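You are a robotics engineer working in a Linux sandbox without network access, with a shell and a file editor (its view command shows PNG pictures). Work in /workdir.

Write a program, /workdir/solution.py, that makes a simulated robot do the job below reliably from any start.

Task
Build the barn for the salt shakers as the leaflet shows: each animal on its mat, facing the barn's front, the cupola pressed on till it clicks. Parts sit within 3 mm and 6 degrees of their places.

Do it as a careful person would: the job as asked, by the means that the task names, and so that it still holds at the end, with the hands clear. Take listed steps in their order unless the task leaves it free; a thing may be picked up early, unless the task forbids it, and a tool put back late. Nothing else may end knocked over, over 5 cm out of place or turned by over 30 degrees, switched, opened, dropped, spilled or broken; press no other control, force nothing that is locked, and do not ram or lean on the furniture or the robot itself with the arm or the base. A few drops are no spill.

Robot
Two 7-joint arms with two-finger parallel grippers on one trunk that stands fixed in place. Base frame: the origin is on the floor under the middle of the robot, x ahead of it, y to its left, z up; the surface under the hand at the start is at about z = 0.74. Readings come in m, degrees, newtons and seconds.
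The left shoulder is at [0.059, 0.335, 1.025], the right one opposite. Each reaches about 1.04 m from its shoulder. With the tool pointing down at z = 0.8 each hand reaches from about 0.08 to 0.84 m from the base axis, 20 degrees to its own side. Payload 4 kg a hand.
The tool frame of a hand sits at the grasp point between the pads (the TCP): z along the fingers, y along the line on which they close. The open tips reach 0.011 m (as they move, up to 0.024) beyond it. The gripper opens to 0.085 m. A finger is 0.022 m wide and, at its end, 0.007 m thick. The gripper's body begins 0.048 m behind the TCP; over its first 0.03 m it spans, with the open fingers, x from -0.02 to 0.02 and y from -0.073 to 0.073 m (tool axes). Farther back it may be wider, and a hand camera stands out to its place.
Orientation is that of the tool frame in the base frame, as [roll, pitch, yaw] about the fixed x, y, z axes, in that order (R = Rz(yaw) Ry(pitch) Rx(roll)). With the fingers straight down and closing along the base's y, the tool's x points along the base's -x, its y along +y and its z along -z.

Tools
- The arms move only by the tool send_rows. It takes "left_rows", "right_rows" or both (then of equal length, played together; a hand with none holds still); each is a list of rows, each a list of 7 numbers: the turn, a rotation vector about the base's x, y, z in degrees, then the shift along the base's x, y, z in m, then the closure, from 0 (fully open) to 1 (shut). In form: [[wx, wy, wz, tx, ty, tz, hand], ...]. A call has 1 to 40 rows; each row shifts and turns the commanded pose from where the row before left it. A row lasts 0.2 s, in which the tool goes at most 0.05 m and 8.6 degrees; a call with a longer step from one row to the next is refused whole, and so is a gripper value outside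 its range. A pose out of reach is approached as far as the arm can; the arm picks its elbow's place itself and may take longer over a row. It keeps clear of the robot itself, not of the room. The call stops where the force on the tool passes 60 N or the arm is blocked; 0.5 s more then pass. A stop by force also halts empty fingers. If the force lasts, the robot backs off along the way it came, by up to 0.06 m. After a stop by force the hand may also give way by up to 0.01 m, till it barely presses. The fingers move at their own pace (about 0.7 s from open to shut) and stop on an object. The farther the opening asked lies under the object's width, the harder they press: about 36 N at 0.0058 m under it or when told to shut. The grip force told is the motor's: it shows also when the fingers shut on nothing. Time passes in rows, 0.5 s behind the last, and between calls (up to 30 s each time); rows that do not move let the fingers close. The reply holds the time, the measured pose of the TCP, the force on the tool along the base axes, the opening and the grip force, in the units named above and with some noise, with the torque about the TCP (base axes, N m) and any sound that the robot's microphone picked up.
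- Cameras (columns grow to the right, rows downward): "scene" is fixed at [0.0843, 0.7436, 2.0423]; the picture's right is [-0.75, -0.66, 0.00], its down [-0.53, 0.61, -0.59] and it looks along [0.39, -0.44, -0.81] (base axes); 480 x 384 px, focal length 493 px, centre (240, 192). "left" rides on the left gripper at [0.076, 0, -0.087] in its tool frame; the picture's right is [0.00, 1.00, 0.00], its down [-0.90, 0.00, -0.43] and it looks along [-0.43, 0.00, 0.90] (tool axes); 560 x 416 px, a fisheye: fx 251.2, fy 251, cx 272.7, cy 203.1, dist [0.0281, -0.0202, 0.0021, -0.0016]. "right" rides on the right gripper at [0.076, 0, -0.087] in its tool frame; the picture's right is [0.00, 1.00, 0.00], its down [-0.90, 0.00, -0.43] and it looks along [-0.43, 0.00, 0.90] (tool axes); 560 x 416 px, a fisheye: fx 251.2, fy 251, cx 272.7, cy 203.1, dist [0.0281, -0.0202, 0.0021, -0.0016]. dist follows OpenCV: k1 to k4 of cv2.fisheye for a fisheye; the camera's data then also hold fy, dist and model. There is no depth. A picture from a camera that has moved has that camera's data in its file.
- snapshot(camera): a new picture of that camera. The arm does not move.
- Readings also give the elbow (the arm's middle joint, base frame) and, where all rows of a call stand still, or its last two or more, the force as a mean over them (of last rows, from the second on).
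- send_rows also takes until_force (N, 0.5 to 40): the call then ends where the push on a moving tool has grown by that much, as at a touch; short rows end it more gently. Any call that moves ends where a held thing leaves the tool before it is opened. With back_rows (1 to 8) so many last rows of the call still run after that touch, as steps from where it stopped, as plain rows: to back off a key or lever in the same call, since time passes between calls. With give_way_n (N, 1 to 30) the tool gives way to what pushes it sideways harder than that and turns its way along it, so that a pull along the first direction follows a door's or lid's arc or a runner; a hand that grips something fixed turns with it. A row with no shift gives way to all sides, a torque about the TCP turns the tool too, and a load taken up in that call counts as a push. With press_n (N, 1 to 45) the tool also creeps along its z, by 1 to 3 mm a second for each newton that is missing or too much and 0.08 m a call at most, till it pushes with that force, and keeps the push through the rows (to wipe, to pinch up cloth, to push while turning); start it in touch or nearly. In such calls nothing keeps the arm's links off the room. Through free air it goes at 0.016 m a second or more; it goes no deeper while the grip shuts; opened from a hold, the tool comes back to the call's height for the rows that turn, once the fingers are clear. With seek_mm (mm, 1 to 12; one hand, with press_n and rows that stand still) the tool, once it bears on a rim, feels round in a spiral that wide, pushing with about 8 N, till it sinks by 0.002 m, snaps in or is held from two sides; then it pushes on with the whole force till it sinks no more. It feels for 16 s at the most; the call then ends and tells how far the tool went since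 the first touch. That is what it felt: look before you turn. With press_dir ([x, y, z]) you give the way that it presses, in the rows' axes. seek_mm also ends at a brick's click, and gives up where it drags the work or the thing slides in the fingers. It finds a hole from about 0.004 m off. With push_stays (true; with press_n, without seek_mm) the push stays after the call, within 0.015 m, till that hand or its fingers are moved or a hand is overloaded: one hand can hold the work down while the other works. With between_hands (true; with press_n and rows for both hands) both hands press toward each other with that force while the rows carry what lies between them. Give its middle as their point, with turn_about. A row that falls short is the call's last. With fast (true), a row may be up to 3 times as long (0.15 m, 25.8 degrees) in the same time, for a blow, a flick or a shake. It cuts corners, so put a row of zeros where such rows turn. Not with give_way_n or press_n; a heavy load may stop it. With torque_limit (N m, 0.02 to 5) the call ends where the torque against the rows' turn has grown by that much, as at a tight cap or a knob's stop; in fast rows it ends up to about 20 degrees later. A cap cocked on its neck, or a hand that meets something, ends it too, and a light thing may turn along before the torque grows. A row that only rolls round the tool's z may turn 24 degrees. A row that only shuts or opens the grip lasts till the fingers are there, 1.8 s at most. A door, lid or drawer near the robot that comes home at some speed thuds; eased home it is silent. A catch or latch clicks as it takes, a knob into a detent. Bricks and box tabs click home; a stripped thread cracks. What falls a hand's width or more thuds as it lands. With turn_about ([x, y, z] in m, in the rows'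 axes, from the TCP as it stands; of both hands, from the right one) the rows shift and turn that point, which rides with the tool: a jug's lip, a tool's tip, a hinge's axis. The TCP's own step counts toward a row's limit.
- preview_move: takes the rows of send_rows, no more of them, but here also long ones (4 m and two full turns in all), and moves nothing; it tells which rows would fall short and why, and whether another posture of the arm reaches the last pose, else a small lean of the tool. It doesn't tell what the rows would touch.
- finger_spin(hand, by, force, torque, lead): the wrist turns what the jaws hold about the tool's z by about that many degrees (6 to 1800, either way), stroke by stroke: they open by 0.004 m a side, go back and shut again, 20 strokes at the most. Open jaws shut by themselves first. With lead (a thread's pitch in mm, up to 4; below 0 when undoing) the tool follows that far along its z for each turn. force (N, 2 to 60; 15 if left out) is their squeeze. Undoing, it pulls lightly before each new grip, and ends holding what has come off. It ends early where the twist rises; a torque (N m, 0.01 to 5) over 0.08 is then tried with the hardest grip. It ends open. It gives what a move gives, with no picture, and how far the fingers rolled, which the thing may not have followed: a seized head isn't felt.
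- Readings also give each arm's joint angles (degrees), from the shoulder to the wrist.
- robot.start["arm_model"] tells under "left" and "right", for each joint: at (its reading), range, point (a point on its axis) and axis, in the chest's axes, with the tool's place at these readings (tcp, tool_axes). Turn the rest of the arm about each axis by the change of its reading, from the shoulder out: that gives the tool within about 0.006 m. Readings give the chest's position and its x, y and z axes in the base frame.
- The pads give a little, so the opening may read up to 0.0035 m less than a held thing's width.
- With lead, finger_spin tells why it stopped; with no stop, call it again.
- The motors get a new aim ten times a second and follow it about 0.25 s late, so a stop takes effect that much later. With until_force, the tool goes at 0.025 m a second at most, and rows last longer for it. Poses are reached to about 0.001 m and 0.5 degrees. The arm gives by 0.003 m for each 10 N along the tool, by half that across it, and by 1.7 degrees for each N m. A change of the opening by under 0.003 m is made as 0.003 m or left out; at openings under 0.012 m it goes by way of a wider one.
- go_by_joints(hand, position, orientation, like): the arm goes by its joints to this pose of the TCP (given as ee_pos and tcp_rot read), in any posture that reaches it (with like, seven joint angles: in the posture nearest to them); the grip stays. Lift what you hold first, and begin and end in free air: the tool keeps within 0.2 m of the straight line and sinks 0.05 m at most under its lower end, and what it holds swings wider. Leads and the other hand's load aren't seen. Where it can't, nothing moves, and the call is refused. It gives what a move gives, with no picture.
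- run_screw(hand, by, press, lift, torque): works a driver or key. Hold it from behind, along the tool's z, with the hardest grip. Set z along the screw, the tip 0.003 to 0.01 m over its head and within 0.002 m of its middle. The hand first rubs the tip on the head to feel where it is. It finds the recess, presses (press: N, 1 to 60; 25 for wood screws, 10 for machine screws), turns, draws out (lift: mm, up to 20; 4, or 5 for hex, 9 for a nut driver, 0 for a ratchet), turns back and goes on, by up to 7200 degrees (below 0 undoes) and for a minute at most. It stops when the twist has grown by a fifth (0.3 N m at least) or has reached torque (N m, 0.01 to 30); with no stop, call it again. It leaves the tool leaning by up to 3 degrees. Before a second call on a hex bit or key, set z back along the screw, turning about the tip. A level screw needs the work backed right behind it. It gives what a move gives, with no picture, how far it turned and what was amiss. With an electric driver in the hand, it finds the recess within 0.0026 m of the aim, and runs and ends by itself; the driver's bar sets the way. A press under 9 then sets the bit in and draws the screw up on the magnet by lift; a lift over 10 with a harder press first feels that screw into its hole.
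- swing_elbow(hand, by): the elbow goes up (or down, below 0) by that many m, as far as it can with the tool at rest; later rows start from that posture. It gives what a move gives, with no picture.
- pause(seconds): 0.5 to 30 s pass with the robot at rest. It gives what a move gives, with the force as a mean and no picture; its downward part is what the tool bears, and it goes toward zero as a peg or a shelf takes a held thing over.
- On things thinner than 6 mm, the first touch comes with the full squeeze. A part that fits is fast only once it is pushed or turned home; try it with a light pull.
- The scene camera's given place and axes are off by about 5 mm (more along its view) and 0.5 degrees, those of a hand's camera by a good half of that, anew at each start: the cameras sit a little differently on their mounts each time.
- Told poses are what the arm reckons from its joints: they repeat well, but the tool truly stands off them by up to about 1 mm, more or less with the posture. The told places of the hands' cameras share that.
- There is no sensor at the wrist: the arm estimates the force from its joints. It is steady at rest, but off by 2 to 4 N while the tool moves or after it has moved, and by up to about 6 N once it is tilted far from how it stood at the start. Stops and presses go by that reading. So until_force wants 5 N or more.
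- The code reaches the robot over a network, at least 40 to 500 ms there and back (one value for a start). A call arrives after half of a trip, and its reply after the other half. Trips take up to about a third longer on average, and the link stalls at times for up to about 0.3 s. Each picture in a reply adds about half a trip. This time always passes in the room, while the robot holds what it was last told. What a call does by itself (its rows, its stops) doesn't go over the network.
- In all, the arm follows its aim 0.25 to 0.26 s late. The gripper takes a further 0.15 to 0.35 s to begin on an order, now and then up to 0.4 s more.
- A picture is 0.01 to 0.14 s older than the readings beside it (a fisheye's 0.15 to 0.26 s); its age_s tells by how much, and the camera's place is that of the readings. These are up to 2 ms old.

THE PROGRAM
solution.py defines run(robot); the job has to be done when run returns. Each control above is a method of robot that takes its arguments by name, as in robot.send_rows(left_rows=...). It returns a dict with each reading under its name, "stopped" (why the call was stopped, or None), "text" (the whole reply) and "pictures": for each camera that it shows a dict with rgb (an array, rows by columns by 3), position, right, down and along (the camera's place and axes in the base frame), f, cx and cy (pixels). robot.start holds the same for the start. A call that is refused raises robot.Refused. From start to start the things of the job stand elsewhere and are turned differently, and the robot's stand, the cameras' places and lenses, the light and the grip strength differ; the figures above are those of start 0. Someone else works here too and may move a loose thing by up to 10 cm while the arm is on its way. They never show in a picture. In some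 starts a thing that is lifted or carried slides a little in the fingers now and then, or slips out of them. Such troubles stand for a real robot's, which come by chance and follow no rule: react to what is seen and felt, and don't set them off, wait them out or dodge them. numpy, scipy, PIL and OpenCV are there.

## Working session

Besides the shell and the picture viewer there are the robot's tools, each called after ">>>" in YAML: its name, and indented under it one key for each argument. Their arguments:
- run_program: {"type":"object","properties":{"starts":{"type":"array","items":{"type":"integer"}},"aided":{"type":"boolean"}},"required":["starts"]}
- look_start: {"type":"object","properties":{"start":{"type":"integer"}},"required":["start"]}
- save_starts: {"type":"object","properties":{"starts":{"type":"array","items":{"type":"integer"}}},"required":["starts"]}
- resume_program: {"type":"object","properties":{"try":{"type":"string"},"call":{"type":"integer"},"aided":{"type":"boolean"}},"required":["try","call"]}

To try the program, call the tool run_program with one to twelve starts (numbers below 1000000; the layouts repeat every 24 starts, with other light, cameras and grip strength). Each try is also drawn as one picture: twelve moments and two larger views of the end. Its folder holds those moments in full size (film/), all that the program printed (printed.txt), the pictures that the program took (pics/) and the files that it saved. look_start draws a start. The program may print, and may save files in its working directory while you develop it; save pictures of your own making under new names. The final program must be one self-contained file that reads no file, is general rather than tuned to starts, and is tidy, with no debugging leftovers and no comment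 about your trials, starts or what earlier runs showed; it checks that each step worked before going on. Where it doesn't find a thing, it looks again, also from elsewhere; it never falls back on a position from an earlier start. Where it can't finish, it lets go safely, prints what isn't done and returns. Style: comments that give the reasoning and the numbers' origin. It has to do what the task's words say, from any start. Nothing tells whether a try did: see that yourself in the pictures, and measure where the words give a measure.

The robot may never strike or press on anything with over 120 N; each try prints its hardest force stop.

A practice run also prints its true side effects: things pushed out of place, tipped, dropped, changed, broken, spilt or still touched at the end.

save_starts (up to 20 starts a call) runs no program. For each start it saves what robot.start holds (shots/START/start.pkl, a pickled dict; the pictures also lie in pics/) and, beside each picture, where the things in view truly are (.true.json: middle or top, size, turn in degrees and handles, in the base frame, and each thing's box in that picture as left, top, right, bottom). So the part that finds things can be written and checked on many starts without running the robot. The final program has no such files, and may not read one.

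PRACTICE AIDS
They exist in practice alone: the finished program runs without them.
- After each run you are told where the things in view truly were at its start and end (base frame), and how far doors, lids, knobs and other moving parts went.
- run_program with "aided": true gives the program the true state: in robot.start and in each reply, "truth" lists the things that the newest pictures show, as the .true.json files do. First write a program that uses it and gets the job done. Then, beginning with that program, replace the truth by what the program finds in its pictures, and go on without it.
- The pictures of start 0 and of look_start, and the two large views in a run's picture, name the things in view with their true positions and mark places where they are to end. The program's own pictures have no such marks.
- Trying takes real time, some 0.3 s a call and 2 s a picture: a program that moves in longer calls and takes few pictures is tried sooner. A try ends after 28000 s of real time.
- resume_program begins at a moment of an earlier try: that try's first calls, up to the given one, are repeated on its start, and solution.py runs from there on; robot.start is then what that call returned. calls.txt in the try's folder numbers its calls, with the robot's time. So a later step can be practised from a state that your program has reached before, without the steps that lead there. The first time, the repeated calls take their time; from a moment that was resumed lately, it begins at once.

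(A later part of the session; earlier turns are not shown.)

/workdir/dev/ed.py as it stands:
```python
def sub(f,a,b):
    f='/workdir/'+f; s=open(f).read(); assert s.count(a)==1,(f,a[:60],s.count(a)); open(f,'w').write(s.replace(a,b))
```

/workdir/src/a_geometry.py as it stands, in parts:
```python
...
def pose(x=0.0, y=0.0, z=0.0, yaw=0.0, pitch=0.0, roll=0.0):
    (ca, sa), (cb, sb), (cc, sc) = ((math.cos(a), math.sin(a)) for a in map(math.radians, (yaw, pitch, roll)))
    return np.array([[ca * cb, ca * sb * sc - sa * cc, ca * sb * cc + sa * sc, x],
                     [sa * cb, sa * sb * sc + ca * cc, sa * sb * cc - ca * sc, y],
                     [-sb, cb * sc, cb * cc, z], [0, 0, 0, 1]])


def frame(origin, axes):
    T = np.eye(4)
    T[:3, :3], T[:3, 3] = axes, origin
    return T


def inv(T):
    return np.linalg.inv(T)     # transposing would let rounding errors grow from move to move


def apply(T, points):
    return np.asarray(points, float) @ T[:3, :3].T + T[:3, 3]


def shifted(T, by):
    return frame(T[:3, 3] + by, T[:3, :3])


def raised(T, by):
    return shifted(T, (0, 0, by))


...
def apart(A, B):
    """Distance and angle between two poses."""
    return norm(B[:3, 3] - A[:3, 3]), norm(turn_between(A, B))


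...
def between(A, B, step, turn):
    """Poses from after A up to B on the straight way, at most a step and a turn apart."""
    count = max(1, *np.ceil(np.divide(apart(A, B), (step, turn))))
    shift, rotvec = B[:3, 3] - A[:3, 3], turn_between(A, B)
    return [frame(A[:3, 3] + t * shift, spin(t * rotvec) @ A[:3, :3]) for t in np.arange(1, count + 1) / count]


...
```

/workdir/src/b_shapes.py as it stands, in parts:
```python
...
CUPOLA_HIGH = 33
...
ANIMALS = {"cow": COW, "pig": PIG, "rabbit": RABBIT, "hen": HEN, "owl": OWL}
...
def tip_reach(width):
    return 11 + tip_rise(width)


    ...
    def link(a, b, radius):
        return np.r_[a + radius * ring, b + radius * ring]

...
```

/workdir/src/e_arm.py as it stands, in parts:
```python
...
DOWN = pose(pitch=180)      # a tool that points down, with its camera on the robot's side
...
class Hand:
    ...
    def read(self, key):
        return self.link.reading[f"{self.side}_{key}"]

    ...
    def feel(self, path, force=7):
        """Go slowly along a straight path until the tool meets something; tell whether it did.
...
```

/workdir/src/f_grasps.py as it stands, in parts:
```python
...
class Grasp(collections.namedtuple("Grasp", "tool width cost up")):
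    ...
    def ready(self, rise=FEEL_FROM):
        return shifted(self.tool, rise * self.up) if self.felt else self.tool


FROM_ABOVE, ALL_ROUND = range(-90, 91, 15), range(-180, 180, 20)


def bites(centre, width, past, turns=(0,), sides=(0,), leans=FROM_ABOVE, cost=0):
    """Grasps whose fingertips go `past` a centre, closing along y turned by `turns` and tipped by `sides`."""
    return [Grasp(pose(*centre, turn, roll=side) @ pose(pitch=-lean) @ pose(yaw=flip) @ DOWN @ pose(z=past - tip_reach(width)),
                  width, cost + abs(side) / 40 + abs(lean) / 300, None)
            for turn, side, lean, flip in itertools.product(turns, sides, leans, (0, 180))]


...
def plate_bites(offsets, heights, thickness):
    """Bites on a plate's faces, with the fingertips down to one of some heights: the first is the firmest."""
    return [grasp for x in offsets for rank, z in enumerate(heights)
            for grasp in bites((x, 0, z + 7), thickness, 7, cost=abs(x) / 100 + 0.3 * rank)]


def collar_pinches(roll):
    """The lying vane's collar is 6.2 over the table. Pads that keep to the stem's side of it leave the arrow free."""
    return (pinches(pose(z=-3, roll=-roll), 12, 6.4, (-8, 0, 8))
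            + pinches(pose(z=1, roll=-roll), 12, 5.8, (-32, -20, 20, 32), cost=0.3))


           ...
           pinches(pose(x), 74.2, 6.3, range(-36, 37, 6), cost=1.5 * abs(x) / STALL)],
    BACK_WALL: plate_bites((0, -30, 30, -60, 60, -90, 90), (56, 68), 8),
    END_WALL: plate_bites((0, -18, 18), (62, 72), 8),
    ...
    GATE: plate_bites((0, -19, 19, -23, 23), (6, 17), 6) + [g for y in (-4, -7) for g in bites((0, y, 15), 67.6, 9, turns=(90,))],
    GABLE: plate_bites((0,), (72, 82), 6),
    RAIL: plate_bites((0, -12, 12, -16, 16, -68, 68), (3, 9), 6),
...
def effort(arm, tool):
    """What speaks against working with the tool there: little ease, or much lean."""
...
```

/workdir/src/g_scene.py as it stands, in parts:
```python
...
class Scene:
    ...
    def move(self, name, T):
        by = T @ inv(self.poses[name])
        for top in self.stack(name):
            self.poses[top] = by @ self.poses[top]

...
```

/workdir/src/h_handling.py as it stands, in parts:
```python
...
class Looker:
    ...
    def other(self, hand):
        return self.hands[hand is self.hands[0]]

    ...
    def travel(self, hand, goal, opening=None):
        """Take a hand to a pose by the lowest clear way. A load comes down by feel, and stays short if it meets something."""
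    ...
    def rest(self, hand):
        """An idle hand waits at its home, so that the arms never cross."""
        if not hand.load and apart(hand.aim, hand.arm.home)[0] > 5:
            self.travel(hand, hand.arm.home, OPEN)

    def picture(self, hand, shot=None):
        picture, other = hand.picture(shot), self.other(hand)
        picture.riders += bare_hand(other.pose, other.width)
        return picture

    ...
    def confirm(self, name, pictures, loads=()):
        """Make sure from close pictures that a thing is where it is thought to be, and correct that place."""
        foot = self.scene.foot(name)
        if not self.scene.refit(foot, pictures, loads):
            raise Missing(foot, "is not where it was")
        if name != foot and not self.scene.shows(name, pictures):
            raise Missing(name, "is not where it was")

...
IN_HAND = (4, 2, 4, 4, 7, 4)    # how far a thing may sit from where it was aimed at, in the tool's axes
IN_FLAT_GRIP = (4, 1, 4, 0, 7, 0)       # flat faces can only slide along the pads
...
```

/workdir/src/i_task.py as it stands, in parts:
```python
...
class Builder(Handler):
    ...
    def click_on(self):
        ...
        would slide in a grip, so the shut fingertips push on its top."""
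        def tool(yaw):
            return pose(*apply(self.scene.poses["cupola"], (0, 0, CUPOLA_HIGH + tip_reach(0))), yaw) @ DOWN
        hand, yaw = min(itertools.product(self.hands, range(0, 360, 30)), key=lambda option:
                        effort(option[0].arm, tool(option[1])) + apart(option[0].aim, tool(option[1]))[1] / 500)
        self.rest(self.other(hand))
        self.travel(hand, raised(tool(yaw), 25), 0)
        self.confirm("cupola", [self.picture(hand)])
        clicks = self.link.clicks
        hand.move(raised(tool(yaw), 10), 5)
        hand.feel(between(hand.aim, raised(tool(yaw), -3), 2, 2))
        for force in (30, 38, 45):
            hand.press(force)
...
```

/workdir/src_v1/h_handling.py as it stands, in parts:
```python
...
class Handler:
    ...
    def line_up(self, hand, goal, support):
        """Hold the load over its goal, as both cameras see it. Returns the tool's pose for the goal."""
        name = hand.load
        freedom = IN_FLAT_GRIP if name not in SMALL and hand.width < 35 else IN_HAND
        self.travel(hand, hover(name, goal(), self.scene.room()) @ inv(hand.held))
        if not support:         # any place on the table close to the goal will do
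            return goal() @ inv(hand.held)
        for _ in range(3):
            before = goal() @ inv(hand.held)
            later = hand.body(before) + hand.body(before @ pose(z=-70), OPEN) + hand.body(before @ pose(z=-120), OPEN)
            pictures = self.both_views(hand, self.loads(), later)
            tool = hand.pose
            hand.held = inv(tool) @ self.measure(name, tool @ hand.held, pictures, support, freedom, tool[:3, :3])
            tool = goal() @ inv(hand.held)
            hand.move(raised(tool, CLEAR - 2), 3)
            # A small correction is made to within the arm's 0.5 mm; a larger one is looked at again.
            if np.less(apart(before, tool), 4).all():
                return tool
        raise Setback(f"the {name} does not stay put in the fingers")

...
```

```bash
cd /workdir && cat src/h_handling.py
```

```text
# ----------------------------------------------------------------------------
# Looking: the hands as movers of their cameras.
# ----------------------------------------------------------------------------

ARM_GAP = 45                    # between the two arms


class Looker:
    def __init__(self, robot):
        self.link = Link(robot)
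        self.hands = [Hand(self.link, side) for side in ("left", "right")]
        self.scene = Scene()

    def other(self, hand):
        return self.hands[hand is self.hands[0]]

    def loads(self):
        return [(SHAPES[hand.load], hand.pose @ hand.held) for hand in self.hands if hand.load]

    def travel(self, hand, goal, opening=None):
        """Take a hand to a pose by the lowest clear way. A load comes down by feel, and stays short if it meets something."""
        other = self.other(hand)
        body = hand.body if opening is None else functools.partial(hand.body, width=opening)
        room = Room([TABLE, *self.scene.things(), *other.body(other.aim)])
        routes = (hand.arm.route(hand.aim, goal, body, room, gap, hand.read("joint angles")[6])
                  for gap in ((LOADED_GAP, CRUISE_GAP) if hand.load else (CRUISE_GAP,)))
        up, across, down = next(filter(None, routes), (None,) * 3)
        if up is None:
            raise Setback(f"there is no clear way for the {hand.side} hand")
        if opening is not None:
            hand.opening = opening
        # Two still rows at each corner, which the arm would otherwise cut.
        path = up + up[-1:] * 2 + across
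        if hand.load and down:
            hand.follow(path or [hand.aim])
            if hand.feel(between(hand.aim, goal, 5, 2)):
                hand.move(raised(hand.aim, 10), 5)
        else:
            hand.follow([*path, *path[-1:] * 2 * bool(down), *down[:-1], goal])

    def rest(self, hand):
        """An idle hand waits at its home, so that the arms never cross."""
        if not hand.load and apart(hand.aim, hand.arm.home)[0] > 5:
            self.travel(hand, hand.arm.home, OPEN)

    def picture(self, hand, shot=None):
        picture, other = hand.picture(shot), self.other(hand)
        picture.riders += bare_hand(other.pose, other.width)
        return picture

    def look(self, hand, targets, unlike=(), keep_off=()):
        """A picture of some things from a good place, or None where the hand has none. The
        hand stays on its own side of the other one, which may move through `keep_off`."""
        other, arm, body = self.other(hand), hand.arm, functools.partial(hand.body, width=OPEN)
        limbs = [*other.body(other.aim), *keep_off]
        hiders = [thing for thing in self.scene.things() + bare_hand(other.aim, other.width)
                  if not any(thing[1] is T for _, T in targets)]
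        room, apart_from = Room([TABLE, *self.scene.things(), *targets, *limbs]), Room(limbs)

        def allowed(tool):
            aside = arm.sign * (arm.wrist(tool) + arm.shoulder - other.arm.wrist(other.aim) - other.arm.shoulder)[1]
            return aside > 130 and room.clears(body(tool), 28) and apart_from.clears(body(tool), ARM_GAP)
        for tool in viewpoints(hand, targets, hiders, unlike, allowed):
            if tool is hand.aim and hand.opening == OPEN:
                return self.picture(hand)
            if arm.route(tool, arm.home, body, room, CRUISE_GAP):
                with contextlib.suppress(Setback):
                    self.travel(hand, tool, OPEN)
                    return self.picture(hand)
        return None

    def both_views(self, hand, targets, keep_off=()):
        """Pictures of some things from this hand where it is, and from the other one."""
        second = self.look(self.other(hand), targets, [(hand.pose @ hand.mount)[:3, 3]], keep_off)
        return [self.picture(hand)] + ([second] if second else [])

    def look_round(self, targets, count, pictures=()):
        """These pictures and more of some things, from new sides, by whichever hands are free: first the nearer one."""
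        pictures, side = list(pictures), np.mean(bounds(targets), axis=0)[1]
        count += len(pictures)
        near, far = sorted(self.hands, key=lambda hand: -hand.arm.sign * side)
        for hand in (near, near, far, near, far):
            if not hand.load and len(pictures) < count:
                self.rest(self.other(hand))
                pictures += filter(None, [self.look(hand, targets, [picture.camera[:3, 3] for picture in pictures])])
        return pictures

    def overview(self):
        """Pictures of the whole table. The first ones also tell how the cameras sit."""
        pictures = []
        for hand in self.hands:
            self.rest(self.other(hand))
            shots = []
            for x, y, z, yaw, lean in SURVEY[hand.side]:
                tool = pose(x, y * hand.arm.sign, z, pitch=-lean) @ pose(yaw=yaw) @ DOWN
                if self.scene.room().clears(hand.body(tool, OPEN), CRUISE_GAP):
                    self.travel(hand, tool, OPEN)
                    shots.append(hand.snapshot())
            if hand.mount is MOUNT:
                hand.calibrate(shots)
            pictures += [hand.picture(shot) for shot in shots]
        return pictures

    def find(self, name):
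        """Look for a thing round where it was, then from yet other sides, and failing that, all over the table."""
        scene, pictures = self.scene, []
        if name in scene.poses:
            x, y, _ = apply(scene.poses[name], SHAPES[name].middle)
            spot = [(Shape(box(190, 190, (0, 50), RED)), pose(x, y, TABLE_Z))]
            for count in (3, 2):
                taken = len(pictures)
                pictures = self.look_round(spot, count, pictures)
                pictures += [self.picture(hand) for hand in self.hands if hand.load and not taken]
                for picture in pictures[taken:]:
                    picture.riders += self.loads()
                if scene.take_stock(name, pictures):
                    return
        if self.loads() or not scene.locate(name, self.overview(), TABLE_MIDDLE, 800):
            raise Missing(name, "is nowhere to be seen")

    def confirm(self, name, pictures, loads=()):
        """Make sure from close pictures that a thing is where it is thought to be, and correct that place."""
        foot = self.scene.foot(name)
        if not self.scene.refit(foot, pictures, loads):
            raise Missing(foot, "is not where it was")
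        if name != foot and not self.scene.shows(name, pictures):
            raise Missing(name, "is not where it was")

    def measure(self, name, guesses, pictures, support, freedom, axes):
        """The pose of a thing that is not in the scene, as measured from a support, or None if it is not to be seen."""
        thing, scene = [(SHAPES[name], np.eye(4))], self.scene
        # The thing comes first: it hides part of its support, and its edges must not be taken for the support's.
        rough = [fit(thing, guess, pictures, scene.things(), freedom, axes, levels=(5, 3, 1.7)) for guess in guesses]
        guess = max(rough, key=lambda found: found.score).pose
        if support:
            self.confirm(scene.foot(support), pictures, placed(thing, guess))
            scene.align(support, pictures, placed(thing, guess))
        T = fit(thing, guess, pictures, scene.things(), freedom, axes, levels=(1.7, 1)).pose
        return T if presence(placed(thing, T), pictures, scene.things()) >= THERE else None


# ----------------------------------------------------------------------------
# Handling: pick and place, with the other hand's camera as a second eye.
# ----------------------------------------------------------------------------

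IN_HAND = (4, 2, 4, 4, 7, 4)    # how far a thing may sit from where it was aimed at, in the tool's axes
IN_FLAT_GRIP = (4, 1, 4, 0, 7, 0)       # flat faces can only slide along the pads
AT_REST = (3, 3, 2, 3, 3, 6)    # and from where it was let go
SEATED = 2.5                    # a part that stops higher than this over its place stands on something

# A carry under way: `goal` tells the thing's place, which moves with what is seen of its support.
Errand = collections.namedtuple("Errand", "name plan goal support")


class Handler(Looker):
    def __init__(self, robot):
        super().__init__(robot)
        self.errand, self.hitches = None, 0             # the carry under way, and the setbacks that it has had
        self.deliveries = collections.Counter()
        self.tried = collections.defaultdict(list)      # grasps with which a thing did not get to its place

    def plan(self, name, goals):
        """How to carry a thing to one of some goals: with one hand if possible, and not by a grasp that has failed."""
        scene, shape = self.scene, SHAPES[name]
        grasps = [grasp._replace(cost=grasp.cost + 0.5 * sum(within(grasp.tool, tool, 8, 25) for tool in self.tried[name]))
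                  for grasp in GRASPS[shape] + (spare_grasps(shape) if scene.fallen(name) else [])]
        carry = Carry(self.hands, name, scene.poses[name], goals, scene.room([name]), grasps)
        return carry.direct() or carry.relayed(list(scene.spots(60, [name])))

    def approach(self, name, hand, grasp):
        """Bring the open hand before a thing and look at it; tell how to go in."""
        scene = self.scene
        way = access(name, scene.poses[name], grasp, scene.room([name]))
        self.rest(self.other(hand))
        self.travel(hand, scene.poses[name] @ grasp.ready() @ pose(z=-way.retreat), way.opening)
        pictures = [self.picture(hand)]
        self.confirm(name, pictures)
        # The open hand spans 73 to either side, so small things close by have to be known well, too.
        for other, T in scene.poses.items():
            if other != name and other in SMALL and not scene.supports[other] and within(T, scene.poses[name], 100, 181):
                scene.refit(other, pictures, levels=(3, 1.7))
        way = access(name, scene.poses[name], grasp, scene.room([name]))
        if way is None:
            raise Setback(f"there is less room for the fingers at the {name} than there seemed to be")
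        return way

    def grip(self, name, where, hand, grasp, way):
        """Go in and close on a thing; back out again if that does not look or feel as it should."""
        outside, thing = hand.aim, where()
        ready = thing @ grasp.ready()
        hand.opening = way.opening
        hand.move(ready @ pose(z=-way.retreat), 8)
        try:
            if hand.feel(between(hand.aim, ready, 5, 2)):
                raise Setback(f"the fingers met something on their way to the {name}")
            if name in self.scene.poses:        # someone may have moved it since the last look
                self.confirm(name, [self.picture(hand)])
            if grasp.felt:
                thing = where()
                hand.move(thing @ grasp.ready(), 2)
                hand.feel(between(hand.aim, thing @ grasp.ready(-5), 2, 2))
                up = thing[:3, :3] @ grasp.up
                if (hand.pose - thing @ grasp.tool)[:3, 3] @ up > 3.5:
                    raise Setback(f"the fingers did not get down beside the {name}")
                # The fingers grow longer as they close.
                hand.send([shifted(hand.aim, up * (0.4 + tip_rise(grasp.width) - tip_rise(way.opening)))])
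            hand.open_to(0)
            # The pads give, so that a held thing reads up to 3.5 too narrow.
            if not max(grasp.width - 6, 1.2) < hand.width < grasp.width + 5:
                raise Missing(name, f"let the fingers close to {hand.width:.0f} mm, not to {grasp.width:.0f}")
        except Setback:
            hand.open_to(way.opening)
            hand.send([*between(hand.aim, ready, 5, 2), *between(ready, outside, 12, 4)])
            raise
        hand.load, hand.grasp = name, grasp._replace(tool=frame(apply(inv(thing), hand.pose[:3, 3]), grasp.tool[:3, :3]))

    def take(self, name, hand, grasp):
        self.tried[name].append(grasp.tool)
        self.grip(name, lambda: self.scene.poses[name], hand, grasp, self.approach(name, hand, grasp))
        support = self.scene.supports[name]
        self.scene.remove(name)
        # The heaviest part weighs 5 N; one that takes 20 is caught on something.
        if hand.feel(between(hand.aim, raised(hand.aim, CLEAR), 4, 2), force=20):
            self.release(hand, support)
            raise Missing(name, "did not come up")

    def measure_load(self, hand, pictures, support):
        """Find how the load sits in the fingers, in which it may have slid down or swung; tell whether it was seen."""
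        name, tool = hand.load, hand.pose
        flat = name not in (*ANIMALS, "cupola") and not hand.grasp.felt and hand.width < 35
        pads = tool @ pose(z=tip_reach(hand.width) - 10)
        slid = [raised(tool @ hand.held, -by) for by in (0, 7, 14)]
        swung = [pads @ pose(pitch=by) @ inv(pads) @ T for by in (-40, -25, -12, 12, 25, 40) for T in slid[:2]]
        for guesses in (slid, swung):
            T = self.measure(name, guesses, pictures, support, IN_FLAT_GRIP if flat else IN_HAND, tool[:3, :3])
            if T is not None:
                hand.grasp = hand.grasp._replace(tool=inv(T) @ tool)
                return True
        return False

    def hand_over(self, plan):
        giver, taker, grasp = plan.hand, plan.then.hand, plan.then.grasp
        name = giver.load

        def where():
            return giver.pose @ giver.held

        def way_in():
            way = access(name, where(), grasp, Room(bare_hand(giver.pose, giver.width)))
            if way is None:
                raise Setback(f"the {name} sits so in the fingers that the other hand cannot take it")
            return way
        self.rest(taker)
        self.travel(giver, plan.meeting @ inv(giver.held))
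        way = way_in()
        self.travel(taker, where() @ grasp.tool @ pose(z=-way.retreat), way.opening)
        # If a glare hides it, it is taken as the giver has felt it.
        self.measure_load(giver, [self.picture(hand) for hand in (giver, taker)], None)
        self.grip(name, where, taker, grasp, way_in())
        self.let_go(giver, giver.grasp._replace(up=None), Room(bare_hand(taker.pose, taker.width)))
        self.rest(giver)

    def line_up(self, hand, goal, support):
        """Hold the load over its goal, as both cameras see it. Returns the tool's pose for the goal."""
        name = hand.load
        self.travel(hand, hover(name, goal(), self.scene.room()) @ inv(hand.held))
        for _ in range(4):
            before = goal() @ inv(hand.held)
            later = hand.body(before) + hand.body(before @ pose(z=-70), OPEN) + hand.body(before @ pose(z=-120), OPEN)
            if not self.measure_load(hand, self.both_views(hand, self.loads(), later), support) and support:
                raise Setback(f"the {name} is not to be seen in the fingers")
            tool = goal() @ inv(hand.held)
            hand.move(raised(tool, HOVER), 3)
            # A small correction is made to within the arm's 0.5 mm; a larger one is looked at again.
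            if within(before, tool, 4, 4) or not support:
                return tool
        raise Setback(f"the {name} does not stay put in the fingers")

    def lower(self, hand, tool, support):
        """Let the load down into its place; tell whether it got there. The arm gives by 0.3 mm for each
        newton, so aiming 1.5 too deep seats a tab with 5 N. An animal would only be pushed askew by that."""
        name, low = hand.load, raised(tool, CLEAR - 2)
        hand.feel([*between(hand.aim, low, 4, 2), *between(low, raised(tool, -0.5 if name in ANIMALS else -1.5), 2, 2)], force=8)
        # A tab or stem that catches on its hole's rim stops up to 13 too high.
        if SEATED < hand.pose[2, 3] - tool[2, 3] < 14 and support and name not in ANIMALS:
            hand.press(12, seek_mm=3)
        return hand.pose[2, 3] - tool[2, 3] < SEATED

    def let_go(self, hand, grasp, room):
        """Open the fingers no more than needed, and draw them back."""
        thing = hand.pose @ hand.held
        way = access(hand.load, thing, grasp, room) or Access(min(max(grasp.width + 7, 13), OPEN), 0, 70)
        hand.load = None
        hand.open_to(way.opening)
        free = shifted(hand.aim, (thing @ grasp.ready() - thing @ grasp.tool)[:3, 3])
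        hand.follow([*between(hand.aim, free, 4, 2), *between(free, free @ pose(z=-way.retreat), 10, 2)])

    def release(self, hand, support):
        room = self.scene.room()
        self.scene.add(hand.load, hand.pose @ hand.held, support)
        self.let_go(hand, hand.grasp, room)

    def place(self, hand, goal, support):
        name = hand.load
        self.rest(self.other(hand))
        for _ in range(3):
            tool = self.line_up(hand, goal, support)
            try:
                if self.lower(hand, tool, support):
                    if support:         # someone may have moved that since the last look
                        self.confirm(self.scene.foot(support), [self.picture(hand)], self.loads())
                    return self.release(hand, support)
            finally:
                if hand.load:
                    hand.move(raised(tool, HOVER), 4)
        raise Setback(f"the {name} does not go down into its place")

    def inspect(self, name, pictures):
        """Measure where a thing has come to rest."""
        guess, support = self.scene.poses[name], self.scene.supports[name]
        if not support:
            self.scene.move(name, pose(*guess[:2, 3], yaw=heading(guess)) @ RESTS[name])
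            return self.confirm(name, pictures)
        self.scene.remove(name)
        T = None
        try:
            T = self.measure(name, [guess], pictures, support, AT_REST, np.eye(3))
        finally:
            self.scene.add(name, guess if T is None else T, support)
        if T is None:
            raise Missing(name, "is not to be seen where it was put")

    def deliver(self):
        """Take what is held to its place, and see how it stands there."""
        name, plan, goal, support = self.errand
        if plan.then and plan.hand.load:
            self.hand_over(plan)
        hand = (plan.then or plan).hand
        self.place(hand, goal, support)
        self.deliveries[name, support] += 1
        self.tried[name].clear()
        self.inspect(name, self.both_views(hand, [(SHAPES[name], self.scene.poses[name])]))

    def carry(self, name, goals, support=None, plan=None):
        """Bring a thing to one of some goals."""
        plan = plan or self.plan(name, goals())
        if plan is None:
            raise Missing(name, "has no grasp that takes it to its place")
        self.errand, self.hitches = Errand(name, plan, lambda: goals()[plan.goal], support), 0
        self.take(name, plan.hand, plan.grasp)
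        self.deliver()

    def set_down(self, hand):
        """Put a load down as it hangs in the fingers: on free table, or where it is if the hand gets to none."""
        name, room = hand.load, Room(self.scene.things())
        low, high = bounds(hand.body(hand.aim)[:3])
        (x0, y0, _), drop = apply(hand.aim @ hand.held, SHAPES[name].middle), low[2] - TABLE_Z
        tools = (shifted(hand.aim, (x - x0, y - y0, HOVER - drop))
                 for _, x, y in sorted(self.scene.spots(40), key=lambda spot: spot[0] + math.hypot(spot[1] - x0, spot[2] - y0) / 100))
        self.rest(self.other(hand))
        for tool in itertools.islice((T for T in tools if hand.arm.ease(T) > 0.2 and room.clears(hand.body(T, OPEN) + hand.body(T), 25)), 3):
            try:
                self.travel(hand, tool)
                break
            except Missing:
                raise
            except Setback:
                continue
        drop = bounds(hand.body(hand.aim)[:3])[0][2] - TABLE_Z
        hand.feel(between(hand.aim, raised(hand.aim, -drop - 3), 4, 2))
        self.release(hand, None)

    def unfold(self, hand):
        """Raise a hand and take it home by its joints, elbow up."""
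        home = hand.arm.home
        hand.send(between(hand.aim, raised(hand.aim, max(home[2, 3] - hand.aim[2, 3], 1)), 40, 8))
        self.link.call("go_by_joints", hand=hand.side, position=(home[:3, 3] / 1000).tolist(), like=hand.arm.joints(home),
                       orientation=Rotation.from_matrix(home[:3, :3]).as_euler("xyz", degrees=True).tolist())
        hand.aim = hand.pose

    def withdraw(self, hand):
        """Take an empty hand home from wherever it is; among things, it rises before it opens."""
        if not self.scene.room().clears(bare_hand(hand.aim, OPEN), 15):
            start = hand.arm.coordinates(hand.aim)
            hand.send(hand.arm.leg(start, start + (0, 0, 70, 0, 0, 0), 15))
        try:
            self.rest(hand)
        except Setback:
            if not self.other(hand).load:
                self.unfold(hand)

    def recover(self, setback):
        """Learn how things stand after a setback, and get the hands empty: at the load's goal, if that can be done."""
        missing = isinstance(setback, Missing)
        if missing and setback.last is not None:
            self.scene.add(setback.name, setback.last)
        self.link.call("pause", seconds=1)
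        for hand in self.hands:
            hand.aim = hand.pose
            hand.check_load()
            if not hand.load:
                self.withdraw(hand)
        if missing and all(hand.load != setback.name for hand in self.hands):
            self.find(setback.name)
        self.hitches += 1
        holder = next((hand for hand in self.hands if hand.load), None)
        if holder and self.hitches <= 3:
            self.deliver()
        elif holder:
            self.set_down(holder)
            raise Missing(self.errand.name, "had to be put down")
```

```bash
cd /workdir && cat dev/mock.py dev/overlay.py dev/fail.py dev/test_vane.py build.py
```

```text
"kinematic mock with perfect vision: tests the planning alone. usage: python dev/mock.py layouts..."
exec(open('/workdir/dev/lab.py').read())
import traceback
class Fake:
    class Refused(Exception): pass
    def __init__(s,n):
        st=pickle.load(open(f'/workdir/shots/{n}/start.pkl','rb')); s.start={k:v for k,v in st.items() if k!='pictures'}; s.r=dict(s.start); s.T={}; s.t=0; s.calls=0; s.w={}
        for h in('left','right'): s.T[h]=pose(*np.array(st[h+'_ee_pos'])*1000,*st[h+'_tcp_rot'][::-1])
    def upd(s,h):
        T=s.T[h]; s.r=dict(s.r); s.r[h+'_ee_pos']=T[:3,3]/1000; s.r[h+'_tcp_rot']=Rotation.from_matrix(T[:3,:3]).as_euler('xyz',degrees=True)
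        s.r[h+'_joint angles']=Arm(h).joints(T)
    def pause(s,seconds): return s.r
    def go_by_joints(s,hand,position,orientation,like):
        s.T[hand]=pose(*np.array(position)*1000,*orientation[::-1]); s.upd(hand); s.r['stopped']=None; s.r['text']=''; return s.r
    def send_rows(s,left_rows=None,right_rows=None,until_force=None,**kw):
        h='left' if left_rows else 'right'; s.calls+=1; s.t+=0.7
        for r in left_rows or right_rows:
            assert norm(r[3:6])<=0.05 and norm(r[:3])<=8.6,r
            s.T[h]=frame(s.T[h][:3,3]+np.array(r[3:6])*1000,spin(r[:3])@s.T[h][:3,:3]); s.t+=max(.2,norm(r[3:6])/.025 if until_force else 0)
        s.upd(h); s.r[h+'_width']=s.w.get(h,0)/1000 if r[6]==1 else OPEN*(1-r[6])/1000; s.r['stopped']=None; s.r['text']='heard: snap'
        if r[6]<1: s.w[h]=0
        return s.r
TB='-t' in sys.argv
class Pic:
    def __init__(s,cam): s.camera=cam; s.riders=[]
class M(Builder):
    def survey(s):
        for h in s.hands: s.unfold(h)
        o=layout(s.n)
        if s.n in LEAF: o['leaflet']=pose(*LEAF[s.n][:2],746,LEAF[s.n][2],roll=-30)
        for k in RESTS:
            if k in o: s.scene.enter(k,pose(*o[k][:2,3],yaw=heading(o[k]))@RESTS[k])
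        s.scene.refit=s.scene.shows=lambda *a,**k:True
    def picture(s,hand,shot=None): s.pics+=1; return Pic(hand.pose@hand.mount)
    def measure(s,name,guesses,pictures,*a):
        if len(pictures)<2: s.log.append('ONEVIEW')
        return guesses[0]
    def lower(s,hand,tool,support): hand.feel(between(hand.aim,tool,2,2)); return True
    def grip(s,name,where,hand,grasp,way):
        old=hand.feel; oo=hand.open_to
        def open_to(w): s.link.robot.w[hand.side]=grasp.width; oo(w)
        hand.open_to=open_to
        if grasp.felt:
            g=where()@grasp.tool; up=where()[:3,:3]@grasp.up; hand.feel=lambda path,force=7:old([T for T in path if (T-g)[:3,3]@up>=-.5],force)
        super().grip(name,where,hand,grasp,way); hand.__dict__.pop('feel',None); del hand.open_to; s.way=way
    def recover(s,e):
        if TB: traceback.print_exception(e)
        pickle.dump((s.scene.__dict__|dict(refit=None,shows=None),[(h.aim,h.load,h.grasp and tuple(h.grasp),h.width) for h in s.hands]),open(f'/workdir/v/fail{s.n}.pkl','wb')); raise RuntimeError('%s: %s'%(s.job,e))
    def carry(s,name,goals,support=None,plan=None):
        start=s.scene.poses[name]; t=time.time(); room=s.scene.room([name]); super().carry(name,goals,support,plan); p=s.errand.plan; g=goals()[p.goal]
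        q=p.then or p; w1=access(name,start,p.grasp,room); w2=access(name,g,q.grasp,room); tip=lambda p:apply(p.grasp.tool,(0,0,tip_reach(p.grasp.width))).round()
        lean=lambda T,p:angle((T@p.grasp.tool)[:3,2],(0,0,-1))
        s.log.append('%-14s %s tip%s w%.0f lean %2.0f/%2.0f ease %.1f/%.1f margin %.1f/%.1f cost %.1f to %s'%(name,p.hand.side[0],tip(p),p.grasp.width,lean(start,p),lean(g,q),p.hand.arm.ease(start@p.grasp.tool),q.hand.arm.ease(g@q.grasp.tool),w1.margin,w2.margin,p.cost,xyy(g).round()))
        if p.then: s.log.append('   RELAY tip%s at %s leans %.0f/%.0f ease %.1f/%.1f margin %.1f'%(tip(q),p.meeting[:3,3].round(),lean(p.meeting,p),lean(p.meeting,q),*(x.hand.arm.ease(p.meeting@x.grasp.tool) for x in (p,q)),s.way.margin))
        s.costs.append((round(p.cost,1),name+'*'*bool(p.then)))
LEAF={0:(790,440,-80),12:(795,437,-93),1:(900,360,-90),3:(790,400,-90),4:(850,400,-85),8:(760,500,-90),16:(748,400,-87)}
def make(n):
    b=M(Fake(n)); b.n=n; b.log=[]; b.costs=[]; b.pics=0; return b
if __name__=='__main__':
  V='-v' in sys.argv; import io
  for n in [int(a) for a in sys.argv[1:] if a[0]!='-']:
    b=make(n); f=b.link.robot; t=time.time(); res='OK'
    try:
        with contextlib.redirect_stdout(io.StringIO()): b.build()
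    except RuntimeError as e: res='FAIL %s'%e
    except Exception: res=traceback.format_exc()
    if V: print('\n'.join(b.log))
    print(n,res,'base',xyy(b.scene.poses.get('base',I4)).round(),'moves',len(b.costs),'oneview',b.log.count('ONEVIEW'),'sim %.0fs calls %d pics %d cpu %.0fs'%(f.t,f.calls,b.pics,time.time()-t),[(float(c),k) for c,k in sorted(b.costs)[-3:] if c>2],flush=True)
    pickle.dump(b.scene.poses,open(f'/workdir/v/end{n}.pkl','wb'))


# ---- development overlay ----
import pickle, base64, traceback, time as _time
np.set_printoptions(precision=1, suppress=True, linewidth=250)
_D = dict(n=0, t=0.0, truth={}, events=[], ckpt={}, f=None, b=None, pres=[])
def _log(*a):
    print('%4d %6.1f' % (_D['n'], _D['t']), *a, file=_D['f'], flush=True)
def _six(T): return np.r_[T[:3, 3], Rotation.from_matrix(T[:3, :3]).as_rotvec(degrees=True)]
def _xyy(T): return np.array([*T[:3, 3], heading(T)])
class _Spy:
    def __init__(s, r): s._r = r; s.start = r.start; s.Refused = r.Refused
    def __getattr__(s, k):
        f = getattr(s._r, k)
        def g(**a):
            try: r = f(**a)
            except s._r.Refused as e: _D['n'] += 1; _log('REFUSED', k, e); raise
            _D['n'] += 1; _D['t'] = r.get('time', _D['t'])
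            for t in r.get('truth') or []: _D['truth'].setdefault(t['name'], []).append((_D['n'], np.array(t['centre']) * 1000, t.get('yaw')))
            if k == 'snapshot': r['pictures'][a['camera']]['n'] = (_D['n'], a['camera']); return r
            h = 'left' if 'left_rows' in a or a.get('hand') == 'left' else 'right'
            extra = [l for l in r['text'].splitlines() if not l.startswith(('left_', 'right_', 'time', 'chest')) and l.strip() and 'joints allow' not in l]
            _log('   .', h[0], k if k != 'send_rows' else len(a[h + '_rows']), {x: y for x, y in a.items() if x in ('until_force', 'press_n', 'seek_mm')} or '', np.array(r[h + '_ee_pos']) * 1000,
                 'F', np.array(r[h + '_ft_force']), 'w%.1f' % (r[h + '_width'] * 1000), 'q', np.round(r[h + '_joint angles']).astype(int), ' | '.join(extra)[:300])
            return r
        return g
def _wrap(cls, name, after=None, before=None):
    old = getattr(cls, name)
    def new(self, *a, **k):
        c = before(self, *a, **k) if before else None
        try: r = old(self, *a, **k)
        except Setback as e: _log('!!', name, e); raise
        if after: after(self, r, c, *a, **k)
        return r
    setattr(cls, name, new)
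_presence = presence
def presence(*a, **k):
    p = _presence(*a, **k); _D['pres'].append(p); return p
_hp = Hand.picture
def _picture(self, shot=None):
    shot = shot or self.snapshot(); p = _hp(self, shot); p.n = shot[0].get('n'); o = _D['b'].other(self)
    p.meta = (p.n, p.camera, shot[1], self.width, o.pose, o.width); return p
Hand.picture = _picture
def _event(kind, name, T, pictures, **more):
    b = _D['b']; _D['events'].append(dict(kind=kind, name=name, T=T, n=_D['n'], pics=[p.meta for p in pictures], poses=dict(b.scene.poses), supports=dict(b.scene.supports), loads=[(h.load, h.pose @ h.held) for h in b.hands if h.load], **more))
def _refit(s, r, T0, name, pictures, *a, **k):
    _log('refit', name, r, 'p%.2f' % _D['pres'][-1], 'moved', _xyy(inv(T0) @ s.poses[name]), 'at', _xyy(s.poses[name])); _event('refit', name, T0, pictures)
_wrap(Scene, 'refit', _refit, lambda s, name, *a, **k: s.poses[name])
_wrap(Scene, 'shows', lambda s, r, c, name, *a: _log('shows', name, r, 'p%.2f' % _D['pres'][-1]))
def _search(s, r, c, name, pictures, centre, reach, *a):
    _log('search', name, a, 'p%.2f' % r[0], None if r[1] is None else (_xyy(r[1]), r[1][2, :3]), 'cpu %.0f' % (_time.process_time() - c)); _event('search', name, r[1], pictures)
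for _m in ('search', 'search_fallen'): _wrap(Scene, _m, _search, lambda *a: _time.process_time())
_wrap(Scene, 'take_stock', None, lambda s, name, pictures: _event('stock', name, s.poses[name], pictures))
def _measure(s, r, c, name, guesses, pictures, support, *a):
    if r is None: return _log('measure', name, 'views', [p.n[0] for p in pictures], 'p%.2f' % _D['pres'][-1], 'NOT SEEN')
    rel = _six(inv(s.scene.poses['base'] @ STEPS[name].places[0]) @ r) if support else ''
    _log('measure', name, 'views', [p.n[0] for p in pictures], 'p%.2f' % _D['pres'][-1], 'shift', _six(inv(guesses[0]) @ r), 'rel', rel); _event('measure', name, r, pictures)
_wrap(Looker, 'measure', _measure, lambda s, name, guesses, pictures, *a: _event('guess', name, guesses[0], pictures))
_wrap(Handler, 'lower', lambda s, r, c, h, tool, *a: _log('lower', r, 'above %.1f' % (h.pose - tool)[2, 3]))
def _grip(s, name, where, hand, grasp, way):
    _log('GRIP', name, hand.side, 'tip', apply(grasp.tool, (0, 0, tip_reach(grasp.width))), 'w %.1f' % grasp.width, 'lean %.0f' % angle((where() @ grasp.tool)[:3, 2], (0, 0, -1)), 'open %.0f margin %.1f' % way[:2])
_wrap(Handler, 'grip', None, _grip)
_wrap(Handler, 'plan', lambda s, r, c, name, goals: _log('plan', name, r and ('%.1f' % r.cost, r.hand.side, r.then and r.meeting[:3, 3]), 'cpu %.0f' % (_time.process_time() - c)), lambda *a: _time.process_time())
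_wrap(Handler, 'recover', None, lambda s, e: (_log('!!!!! RECOVER', s.job, e), _checkpoint(s, 'recover', e)))
def _state(b):
    hands = [{k: tuple(v) if k == 'grasp' and v else v for k, v in h.__dict__.items() if k not in ('link', 'arm')} for h in b.hands]
    return dict(scene=b.scene.__dict__, hands=hands, own={k: v for k, v in b.__dict__.items() if k not in ('link', 'hands', 'scene', 'errand') and not callable(v)}, clicks=b.link.clicks)
def _save():
    pickle.dump({k: _D[k] for k in ('truth', 'events', 'ckpt')}, open('dev.pkl', 'wb'))
def _checkpoint(s, key, e=None):
    st = _state(s)
    if isinstance(e, Missing): st['missing'] = (e.name, e.last)
    _D['ckpt'].setdefault((_D['n'], key), pickle.dumps(st)); _save()
def _job(title):
    def before(s, *a):
        key = a[0] if a else title
        if not (a and key in s.scene.poses and s.in_place(key)):
            if key == _STOP: raise SystemExit
            _checkpoint(s, key); _log('=====', key)
    return before
_RESUME = None
_STOP = None
_TEST = None
def run(robot):
    _D['f'] = open('log.txt', 'w'); t0 = _time.process_time()
    b = _D['b'] = Builder(_Spy(robot))
    for m in ('lay_base', 'fit_in', 'click_on'): _wrap(Builder, m, None, _job(m))
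    if _RESUME:
        (n, key), blob = pickle.loads(base64.b64decode(_RESUME)); st = pickle.loads(blob); _D['n'] = n
        b.scene.__dict__.update(st['scene']); b.__dict__.update(st['own']); b.link.clicks = st['clicks']
        for h, d in zip(b.hands, st['hands']): h.__dict__.update(d); h.grasp = h.grasp and Grasp(*h.grasp)
        if 'left_ee_pos' not in robot.start: b.link.call('pause', seconds=0.5)
        if 'missing' in st:
            def first():
                del b.assemble; raise Missing(st['missing'][0], 'resumed', st['missing'][1])
            b.assemble = first
    if _TEST: exec(_TEST, globals() | dict(b=b))
    try: b.build()
    except SystemExit: pass
    except Exception: print(traceback.format_exc()[-600:]); _log(traceback.format_exc())
    _save(); print('calls', _D['n'], 't %.0f' % _D['t'], 'cpu %.0f' % (_time.process_time() - t0))
__name__='x'
exec(open('dev/mock.py').read())
def failed(n):
    b=make(n); S,H=pickle.load(open(f'v/fail{n}.pkl','rb')); b.scene.__dict__.update(S); b.scene.refit=b.scene.shows=lambda *a,**k:True
    for h,(aim,load,g,w) in zip(b.hands,H): h.aim,h.load,h.grasp=aim,load,g and Grasp(*g); b.link.robot.T[h.side]=aim; b.link.robot.upd(h.side); b.link.robot.r[h.side+'_width']=w/1000; b.link.robot.w[h.side]=w; h.opening=0 if load else w
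    b.link.reading=b.link.robot.r
    return b
def side_view(things,eye,target=(520,0,950),f=420,n=400):
    v=View(aimed(np.array(eye,float),np.array(target,float)),1/f,-n/2/f,-n/2/f,n,n)
    return np.uint8(np.clip(draw(v,things)[0][...,::-1],0,255)).copy()

def assemble():
    b.once("survey", b.survey); b.job = 'vane'
    if not b.deliveries['vane', 'rack']:
        b.carry('vane', lambda: [b.scene.poses['rack'] @ pose(RACK_HOLE, yaw=y) for y in range(0, 360, 30)], 'rack')
    _log('vane in rack', _six(inv(b.scene.poses['rack']) @ b.scene.poses['vane'])); raise SystemExit
b.assemble = assemble
"python build.py [dev [stop=NAME] [test=NAME] [resume=RUN:KEY[:k]]]"
import sys,glob,pickle,base64
s=''.join(open(f).read() for f in sorted(glob.glob('/workdir/src/*.py')))
a=dict(x.split('=') for x in sys.argv[2:])
if sys.argv[1:2]==['dev']:
    o=open('/workdir/dev/overlay.py').read()
    if 'stop' in a: o=o.replace('_STOP = None','_STOP = %r'%a['stop'])
    if 'test' in a: o=o.replace('_TEST = None','_TEST = %r'%open('/workdir/dev/test_%s.py'%a['test']).read())
    if 'resume' in a:
        run,key,*k=a['resume'].split(':'); c=pickle.load(open(f'/workdir/runs/{run}/dev.pkl','rb'))['ckpt']
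        item=[i for i in c.items() if i[0][1]==key][int(k[0]) if k else 0]; print('resume at call',item[0][0])
        o=o.replace('_RESUME = None','_RESUME = %r'%base64.b64encode(pickle.dumps(item)).decode())
    s+=o
open('/workdir/solution.py','w').write(s); compile(s,'solution.py','exec'); print(len(s.splitlines()),'lines')
```

```bash
cd /workdir && cat > t.py <<'EOF'
exec(open('dev/ed.py').read())
sub('src/i_task.py','''        def tool(yaw):
            return pose(*apply(self.scene.poses["cupola"], (0, 0, CUPOLA_HIGH + tip_reach(0))), yaw) @ DOWN
        hand, yaw = min(itertools.product(self.hands, range(0, 360, 30)), key=lambda option:
                        effort(option[0].arm, tool(option[1])) + apart(option[0].aim, tool(option[1]))[1] / 500)
        self.rest(self.other(hand))
        self.travel(hand, raised(tool(yaw), 25), 0)
        self.confirm("cupola", [self.picture(hand)])
        clicks = self.link.clicks
        hand.move(raised(tool(yaw), 10), 5)
        hand.feel(between(hand.aim, raised(tool(yaw), -3), 2, 2))
''','''        def tool(yaw, lean):
            # Leaning, the tips push with the outer edge of one finger, which is 6.6 thick.
            top = pose(*apply(self.scene.poses["cupola"], (0, 0, CUPOLA_HIGH)), yaw, roll=lean)
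            return top @ pose(y=6.6 * np.sign(lean), z=tip_reach(0)) @ DOWN

        def cost(hand, stance):
            return effort(hand.arm, tool(*stance)) + abs(stance[1]) / 25 + apart(hand.aim, tool(*stance))[1] / 500
        stances = itertools.product(range(0, 360, 30), range(-24, 25, 6))
        hand, stance = min(itertools.product(self.hands, stances), key=lambda option: cost(*option))
        self.rest(self.other(hand))
        self.travel(hand, raised(tool(*stance), 25), 0)
        self.confirm("cupola", [self.picture(hand)])
        clicks = self.link.clicks
        hand.move(raised(tool(*stance), 10), 5)
        hand.feel(between(hand.aim, raised(tool(*stance), -3), 2, 2))
''')
sub('src/f_grasps.py','''def collar_pinches(roll):''','''def askew_bites(offsets, top, thickness):
    """Bites on a plate's top edge that tip out of its plane, which gains 54 of reach for each 10 degrees.
    They are so shallow that they pry at its tabs with only 6 N; once these are free, it swings into line."""
    return [grasp for x in offsets for side in (-20, -10, 10, 20) for grasp in
            bites((x, 0, top - 9), thickness + 0.35 * abs(side), 7, sides=(side,), cost=1 + abs(x) / 100)]


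def collar_pinches(roll):''')
sub('src/f_grasps.py','''plate_bites((0, -30, 30, -60, 60, -90, 90), (56, 68), 8),''','''plate_bites((0, -30, 30, -60, 60, -90, 90), (56, 68), 8) + askew_bites((0, -30, 30), 89, 8),''')
sub('src/f_grasps.py','''plate_bites((0,), (72, 82), 6),''','''plate_bites((0,), (72, 82), 6) + askew_bites((0,), 102, 6),''')
sub('src/f_grasps.py','''        return shifted(self.tool, rise * self.up) if self.felt else self.tool
''','''        return shifted(self.tool, rise * self.up) if self.felt else self.tool

    def flat(self, name):
        """Whether the pads lie on two faces that are too near to each other for the thing to rock between them."""
        return name not in (*ANIMALS, "cupola") and not self.felt and self.width < 35

    def squared(self):
        """The grasp once such faces have been pressed into line with the pads."""
        pads, across = self.tool @ pose(z=tip_reach(self.width) - 7), self.tool[:3, 1]
        turn = Rotation.align_vectors([np.round(across)], [across])[0].as_matrix()
        return self._replace(tool=frame(pads[:3, 3], turn @ pads[:3, :3]) @ inv(pads) @ self.tool)
''')
sub('src/h_handling.py','''        hand.load, hand.grasp = name, grasp._replace(tool=frame(apply(inv(thing), hand.pose[:3, 3]), grasp.tool[:3, :3]))
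''','''        made = grasp._replace(tool=frame(apply(inv(thing), hand.pose[:3, 3]), grasp.tool[:3, :3]))
        hand.load, hand.grasp = name, made.squared() if grasp.flat(name) else made
''')
sub('src/h_handling.py','''        flat = name not in (*ANIMALS, "cupola") and not hand.grasp.felt and hand.width < 35
''','''        freedom = IN_FLAT_GRIP if hand.grasp.flat(name) else IN_HAND
''')
sub('src/h_handling.py','''support, IN_FLAT_GRIP if flat else IN_HAND, tool[:3, :3])''','''support, freedom, tool[:3, :3])''')
EOF
python t.py && python build.py && python -c "import scipy,numpy,cv2;print(scipy.__version__,numpy.__version__,cv2.__version__)" && (python dev/mock.py -v 10 | cut -c1-150 & python dev/mock.py 4 12 ; wait)
```

```text
2350 lines
1.16.1 2.3.5 4.12.0
pig            l tip[0. 2. 8.] w30 lean  0/ 0 ease 1.0/1.0 margin 8.0/8.0 cost 0.0 to [473.  14. 740. -90.]
base           r tip[ 0.  3. -5.] w74 lean 12/12 ease 0.3/1.0 margin 8.0/8.0 cost 1.1 to [610. -85. 760. -90.]
back wall      l tip[-28.   2.  74.] w15 lean 25/25 ease 1.0/1.0 margin 6.7/8.0 cost 2.3 to [656. -85. 760. -90.]
right end wall l tip[22.  0. 63.] w8 lean 30/30 ease 1.0/0.6 margin 6.9/8.0 cost 1.4 to [ 614. -210.  760.    0.]
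left end wall  l tip[ 0.  0. 62.] w8 lean  0/ 0 ease 1.0/1.0 margin 8.0/8.0 cost 0.0 to [ 614.   40.  760. -180.]
cow            l tip[ -0. -16.  42.] w24 lean 18/18 ease 1.0/1.0 margin 8.0/8.0 cost 0.7 to [614.  -2. 760. -90.]
pig            l tip[0. 6. 8.] w30 lean 15/15 ease 1.0/1.0 margin 8.0/8.0 cost 0.2 to [614. -85. 760. -90.]
rabbit         r tip[-0. -6. 59.] w20 lean  0/ 0 ease 0.8/1.0 margin 8.0/5.6 cost 0.6 to [ 614. -168.  760.  -90.]
right divider  l tip[-12.   0.  22.] w8 lean 15/15 ease 1.0/1.0 margin 8.0/4.7 cost 0.7 to [ 614. -127.  760.    0.]
left divider   l tip[-16.   0.  22.] w8 lean 15/15 ease 1.0/1.0 margin 8.0/5.0 cost 0.6 to [ 614.  -43.  760. -180.]
right gate     l tip[ 0. -5.  6.] w68 lean 15/15 ease 1.0/1.0 margin 8.0/4.5 cost 0.7 to [ 570. -168.  760.  -90.]
middle gate    l tip[-19.   0.   6.] w6 lean  0/ 0 ease 1.0/1.0 margin 6.3/3.5 cost 1.0 to [570. -85. 760. -90.]
left gate      l tip[23.  0. 17.] w6 lean  0/ 0 ease 1.0/1.0 margin 8.0/2.6 cost 1.7 to [570.  -2. 760. -90.]
loft           r tip[0. 0. 8.] w10 lean  0/ 0 ease 1.0/1.0 margin 8.0/8.0 cost 0.3 to [614. -85. 862.  90.]
gable          l tip[ 2.  1. 86.] w10 lean 18/18 ease 1.0/1.0 margin 8.0/8.0 cost 1.7 to [652. -85. 862. -90.]
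hen            r tip[  0. -13.  40.] w16 lean  0/ 0 ease 1.0/0.8 margin 8.0/8.0 cost 0.2 to [614. -45. 862. -90.]
owl            r tip[-0. -0. 47.] w35 lean  0/ 0 ease 1.0/1.0 margin 8.0/8.0 cost 0.8 to [ 614. -125.  862.  -90.]
rail           l tip[-68.   0.   9.] w6 lean  0/ 0 ease 1.0/1.0 margin 8.0/4.5 cost 1.4 to [576. -85. 862. -90.]
roof           r tip[  2.   0. 131.] w32 lean 30/30 ease 1.0/1.0 margin 5.4/5.4 cost 1.7 to [614. -85. 862.  90.]
cupola         r tip[-2. -4.  8.] w32 lean 15/15 ease 1.0/1.0 margin 8.0/8.0 cost 0.2 to [ 614.  -85. 1002.   90.]
vane           r tip[ 0. -6. -4.] w12 lean  8/30 ease 1.0/1.0 margin 7.5/8.0 cost 2.9 to [ 614.  -85. 1035.  -90.]
   RELAY tip[-16.   0.  15.] at [455. -23. 831.] leans 46/46 ease 1.0/1.0 margin 7.5
10 OK base [610. -85. 760. -90.] moves 21 oneview 0 sim 1022s calls 308 pics 152 cpu 29s [(2.3, 'back wall'), (2.9, 'vane*')]
4 OK base [590. -55. 760. -80.] moves 24 oneview 0 sim 1179s calls 359 pics 170 cpu 33s [(2.8, 'vane*'), (5.6, 'base')]
12 FAIL vane: the vane cannot be got out of where it is base [570.  80. 760. -90.] moves 21 oneview 0 sim 973s calls 295 pics 149 cpu 44s []
```

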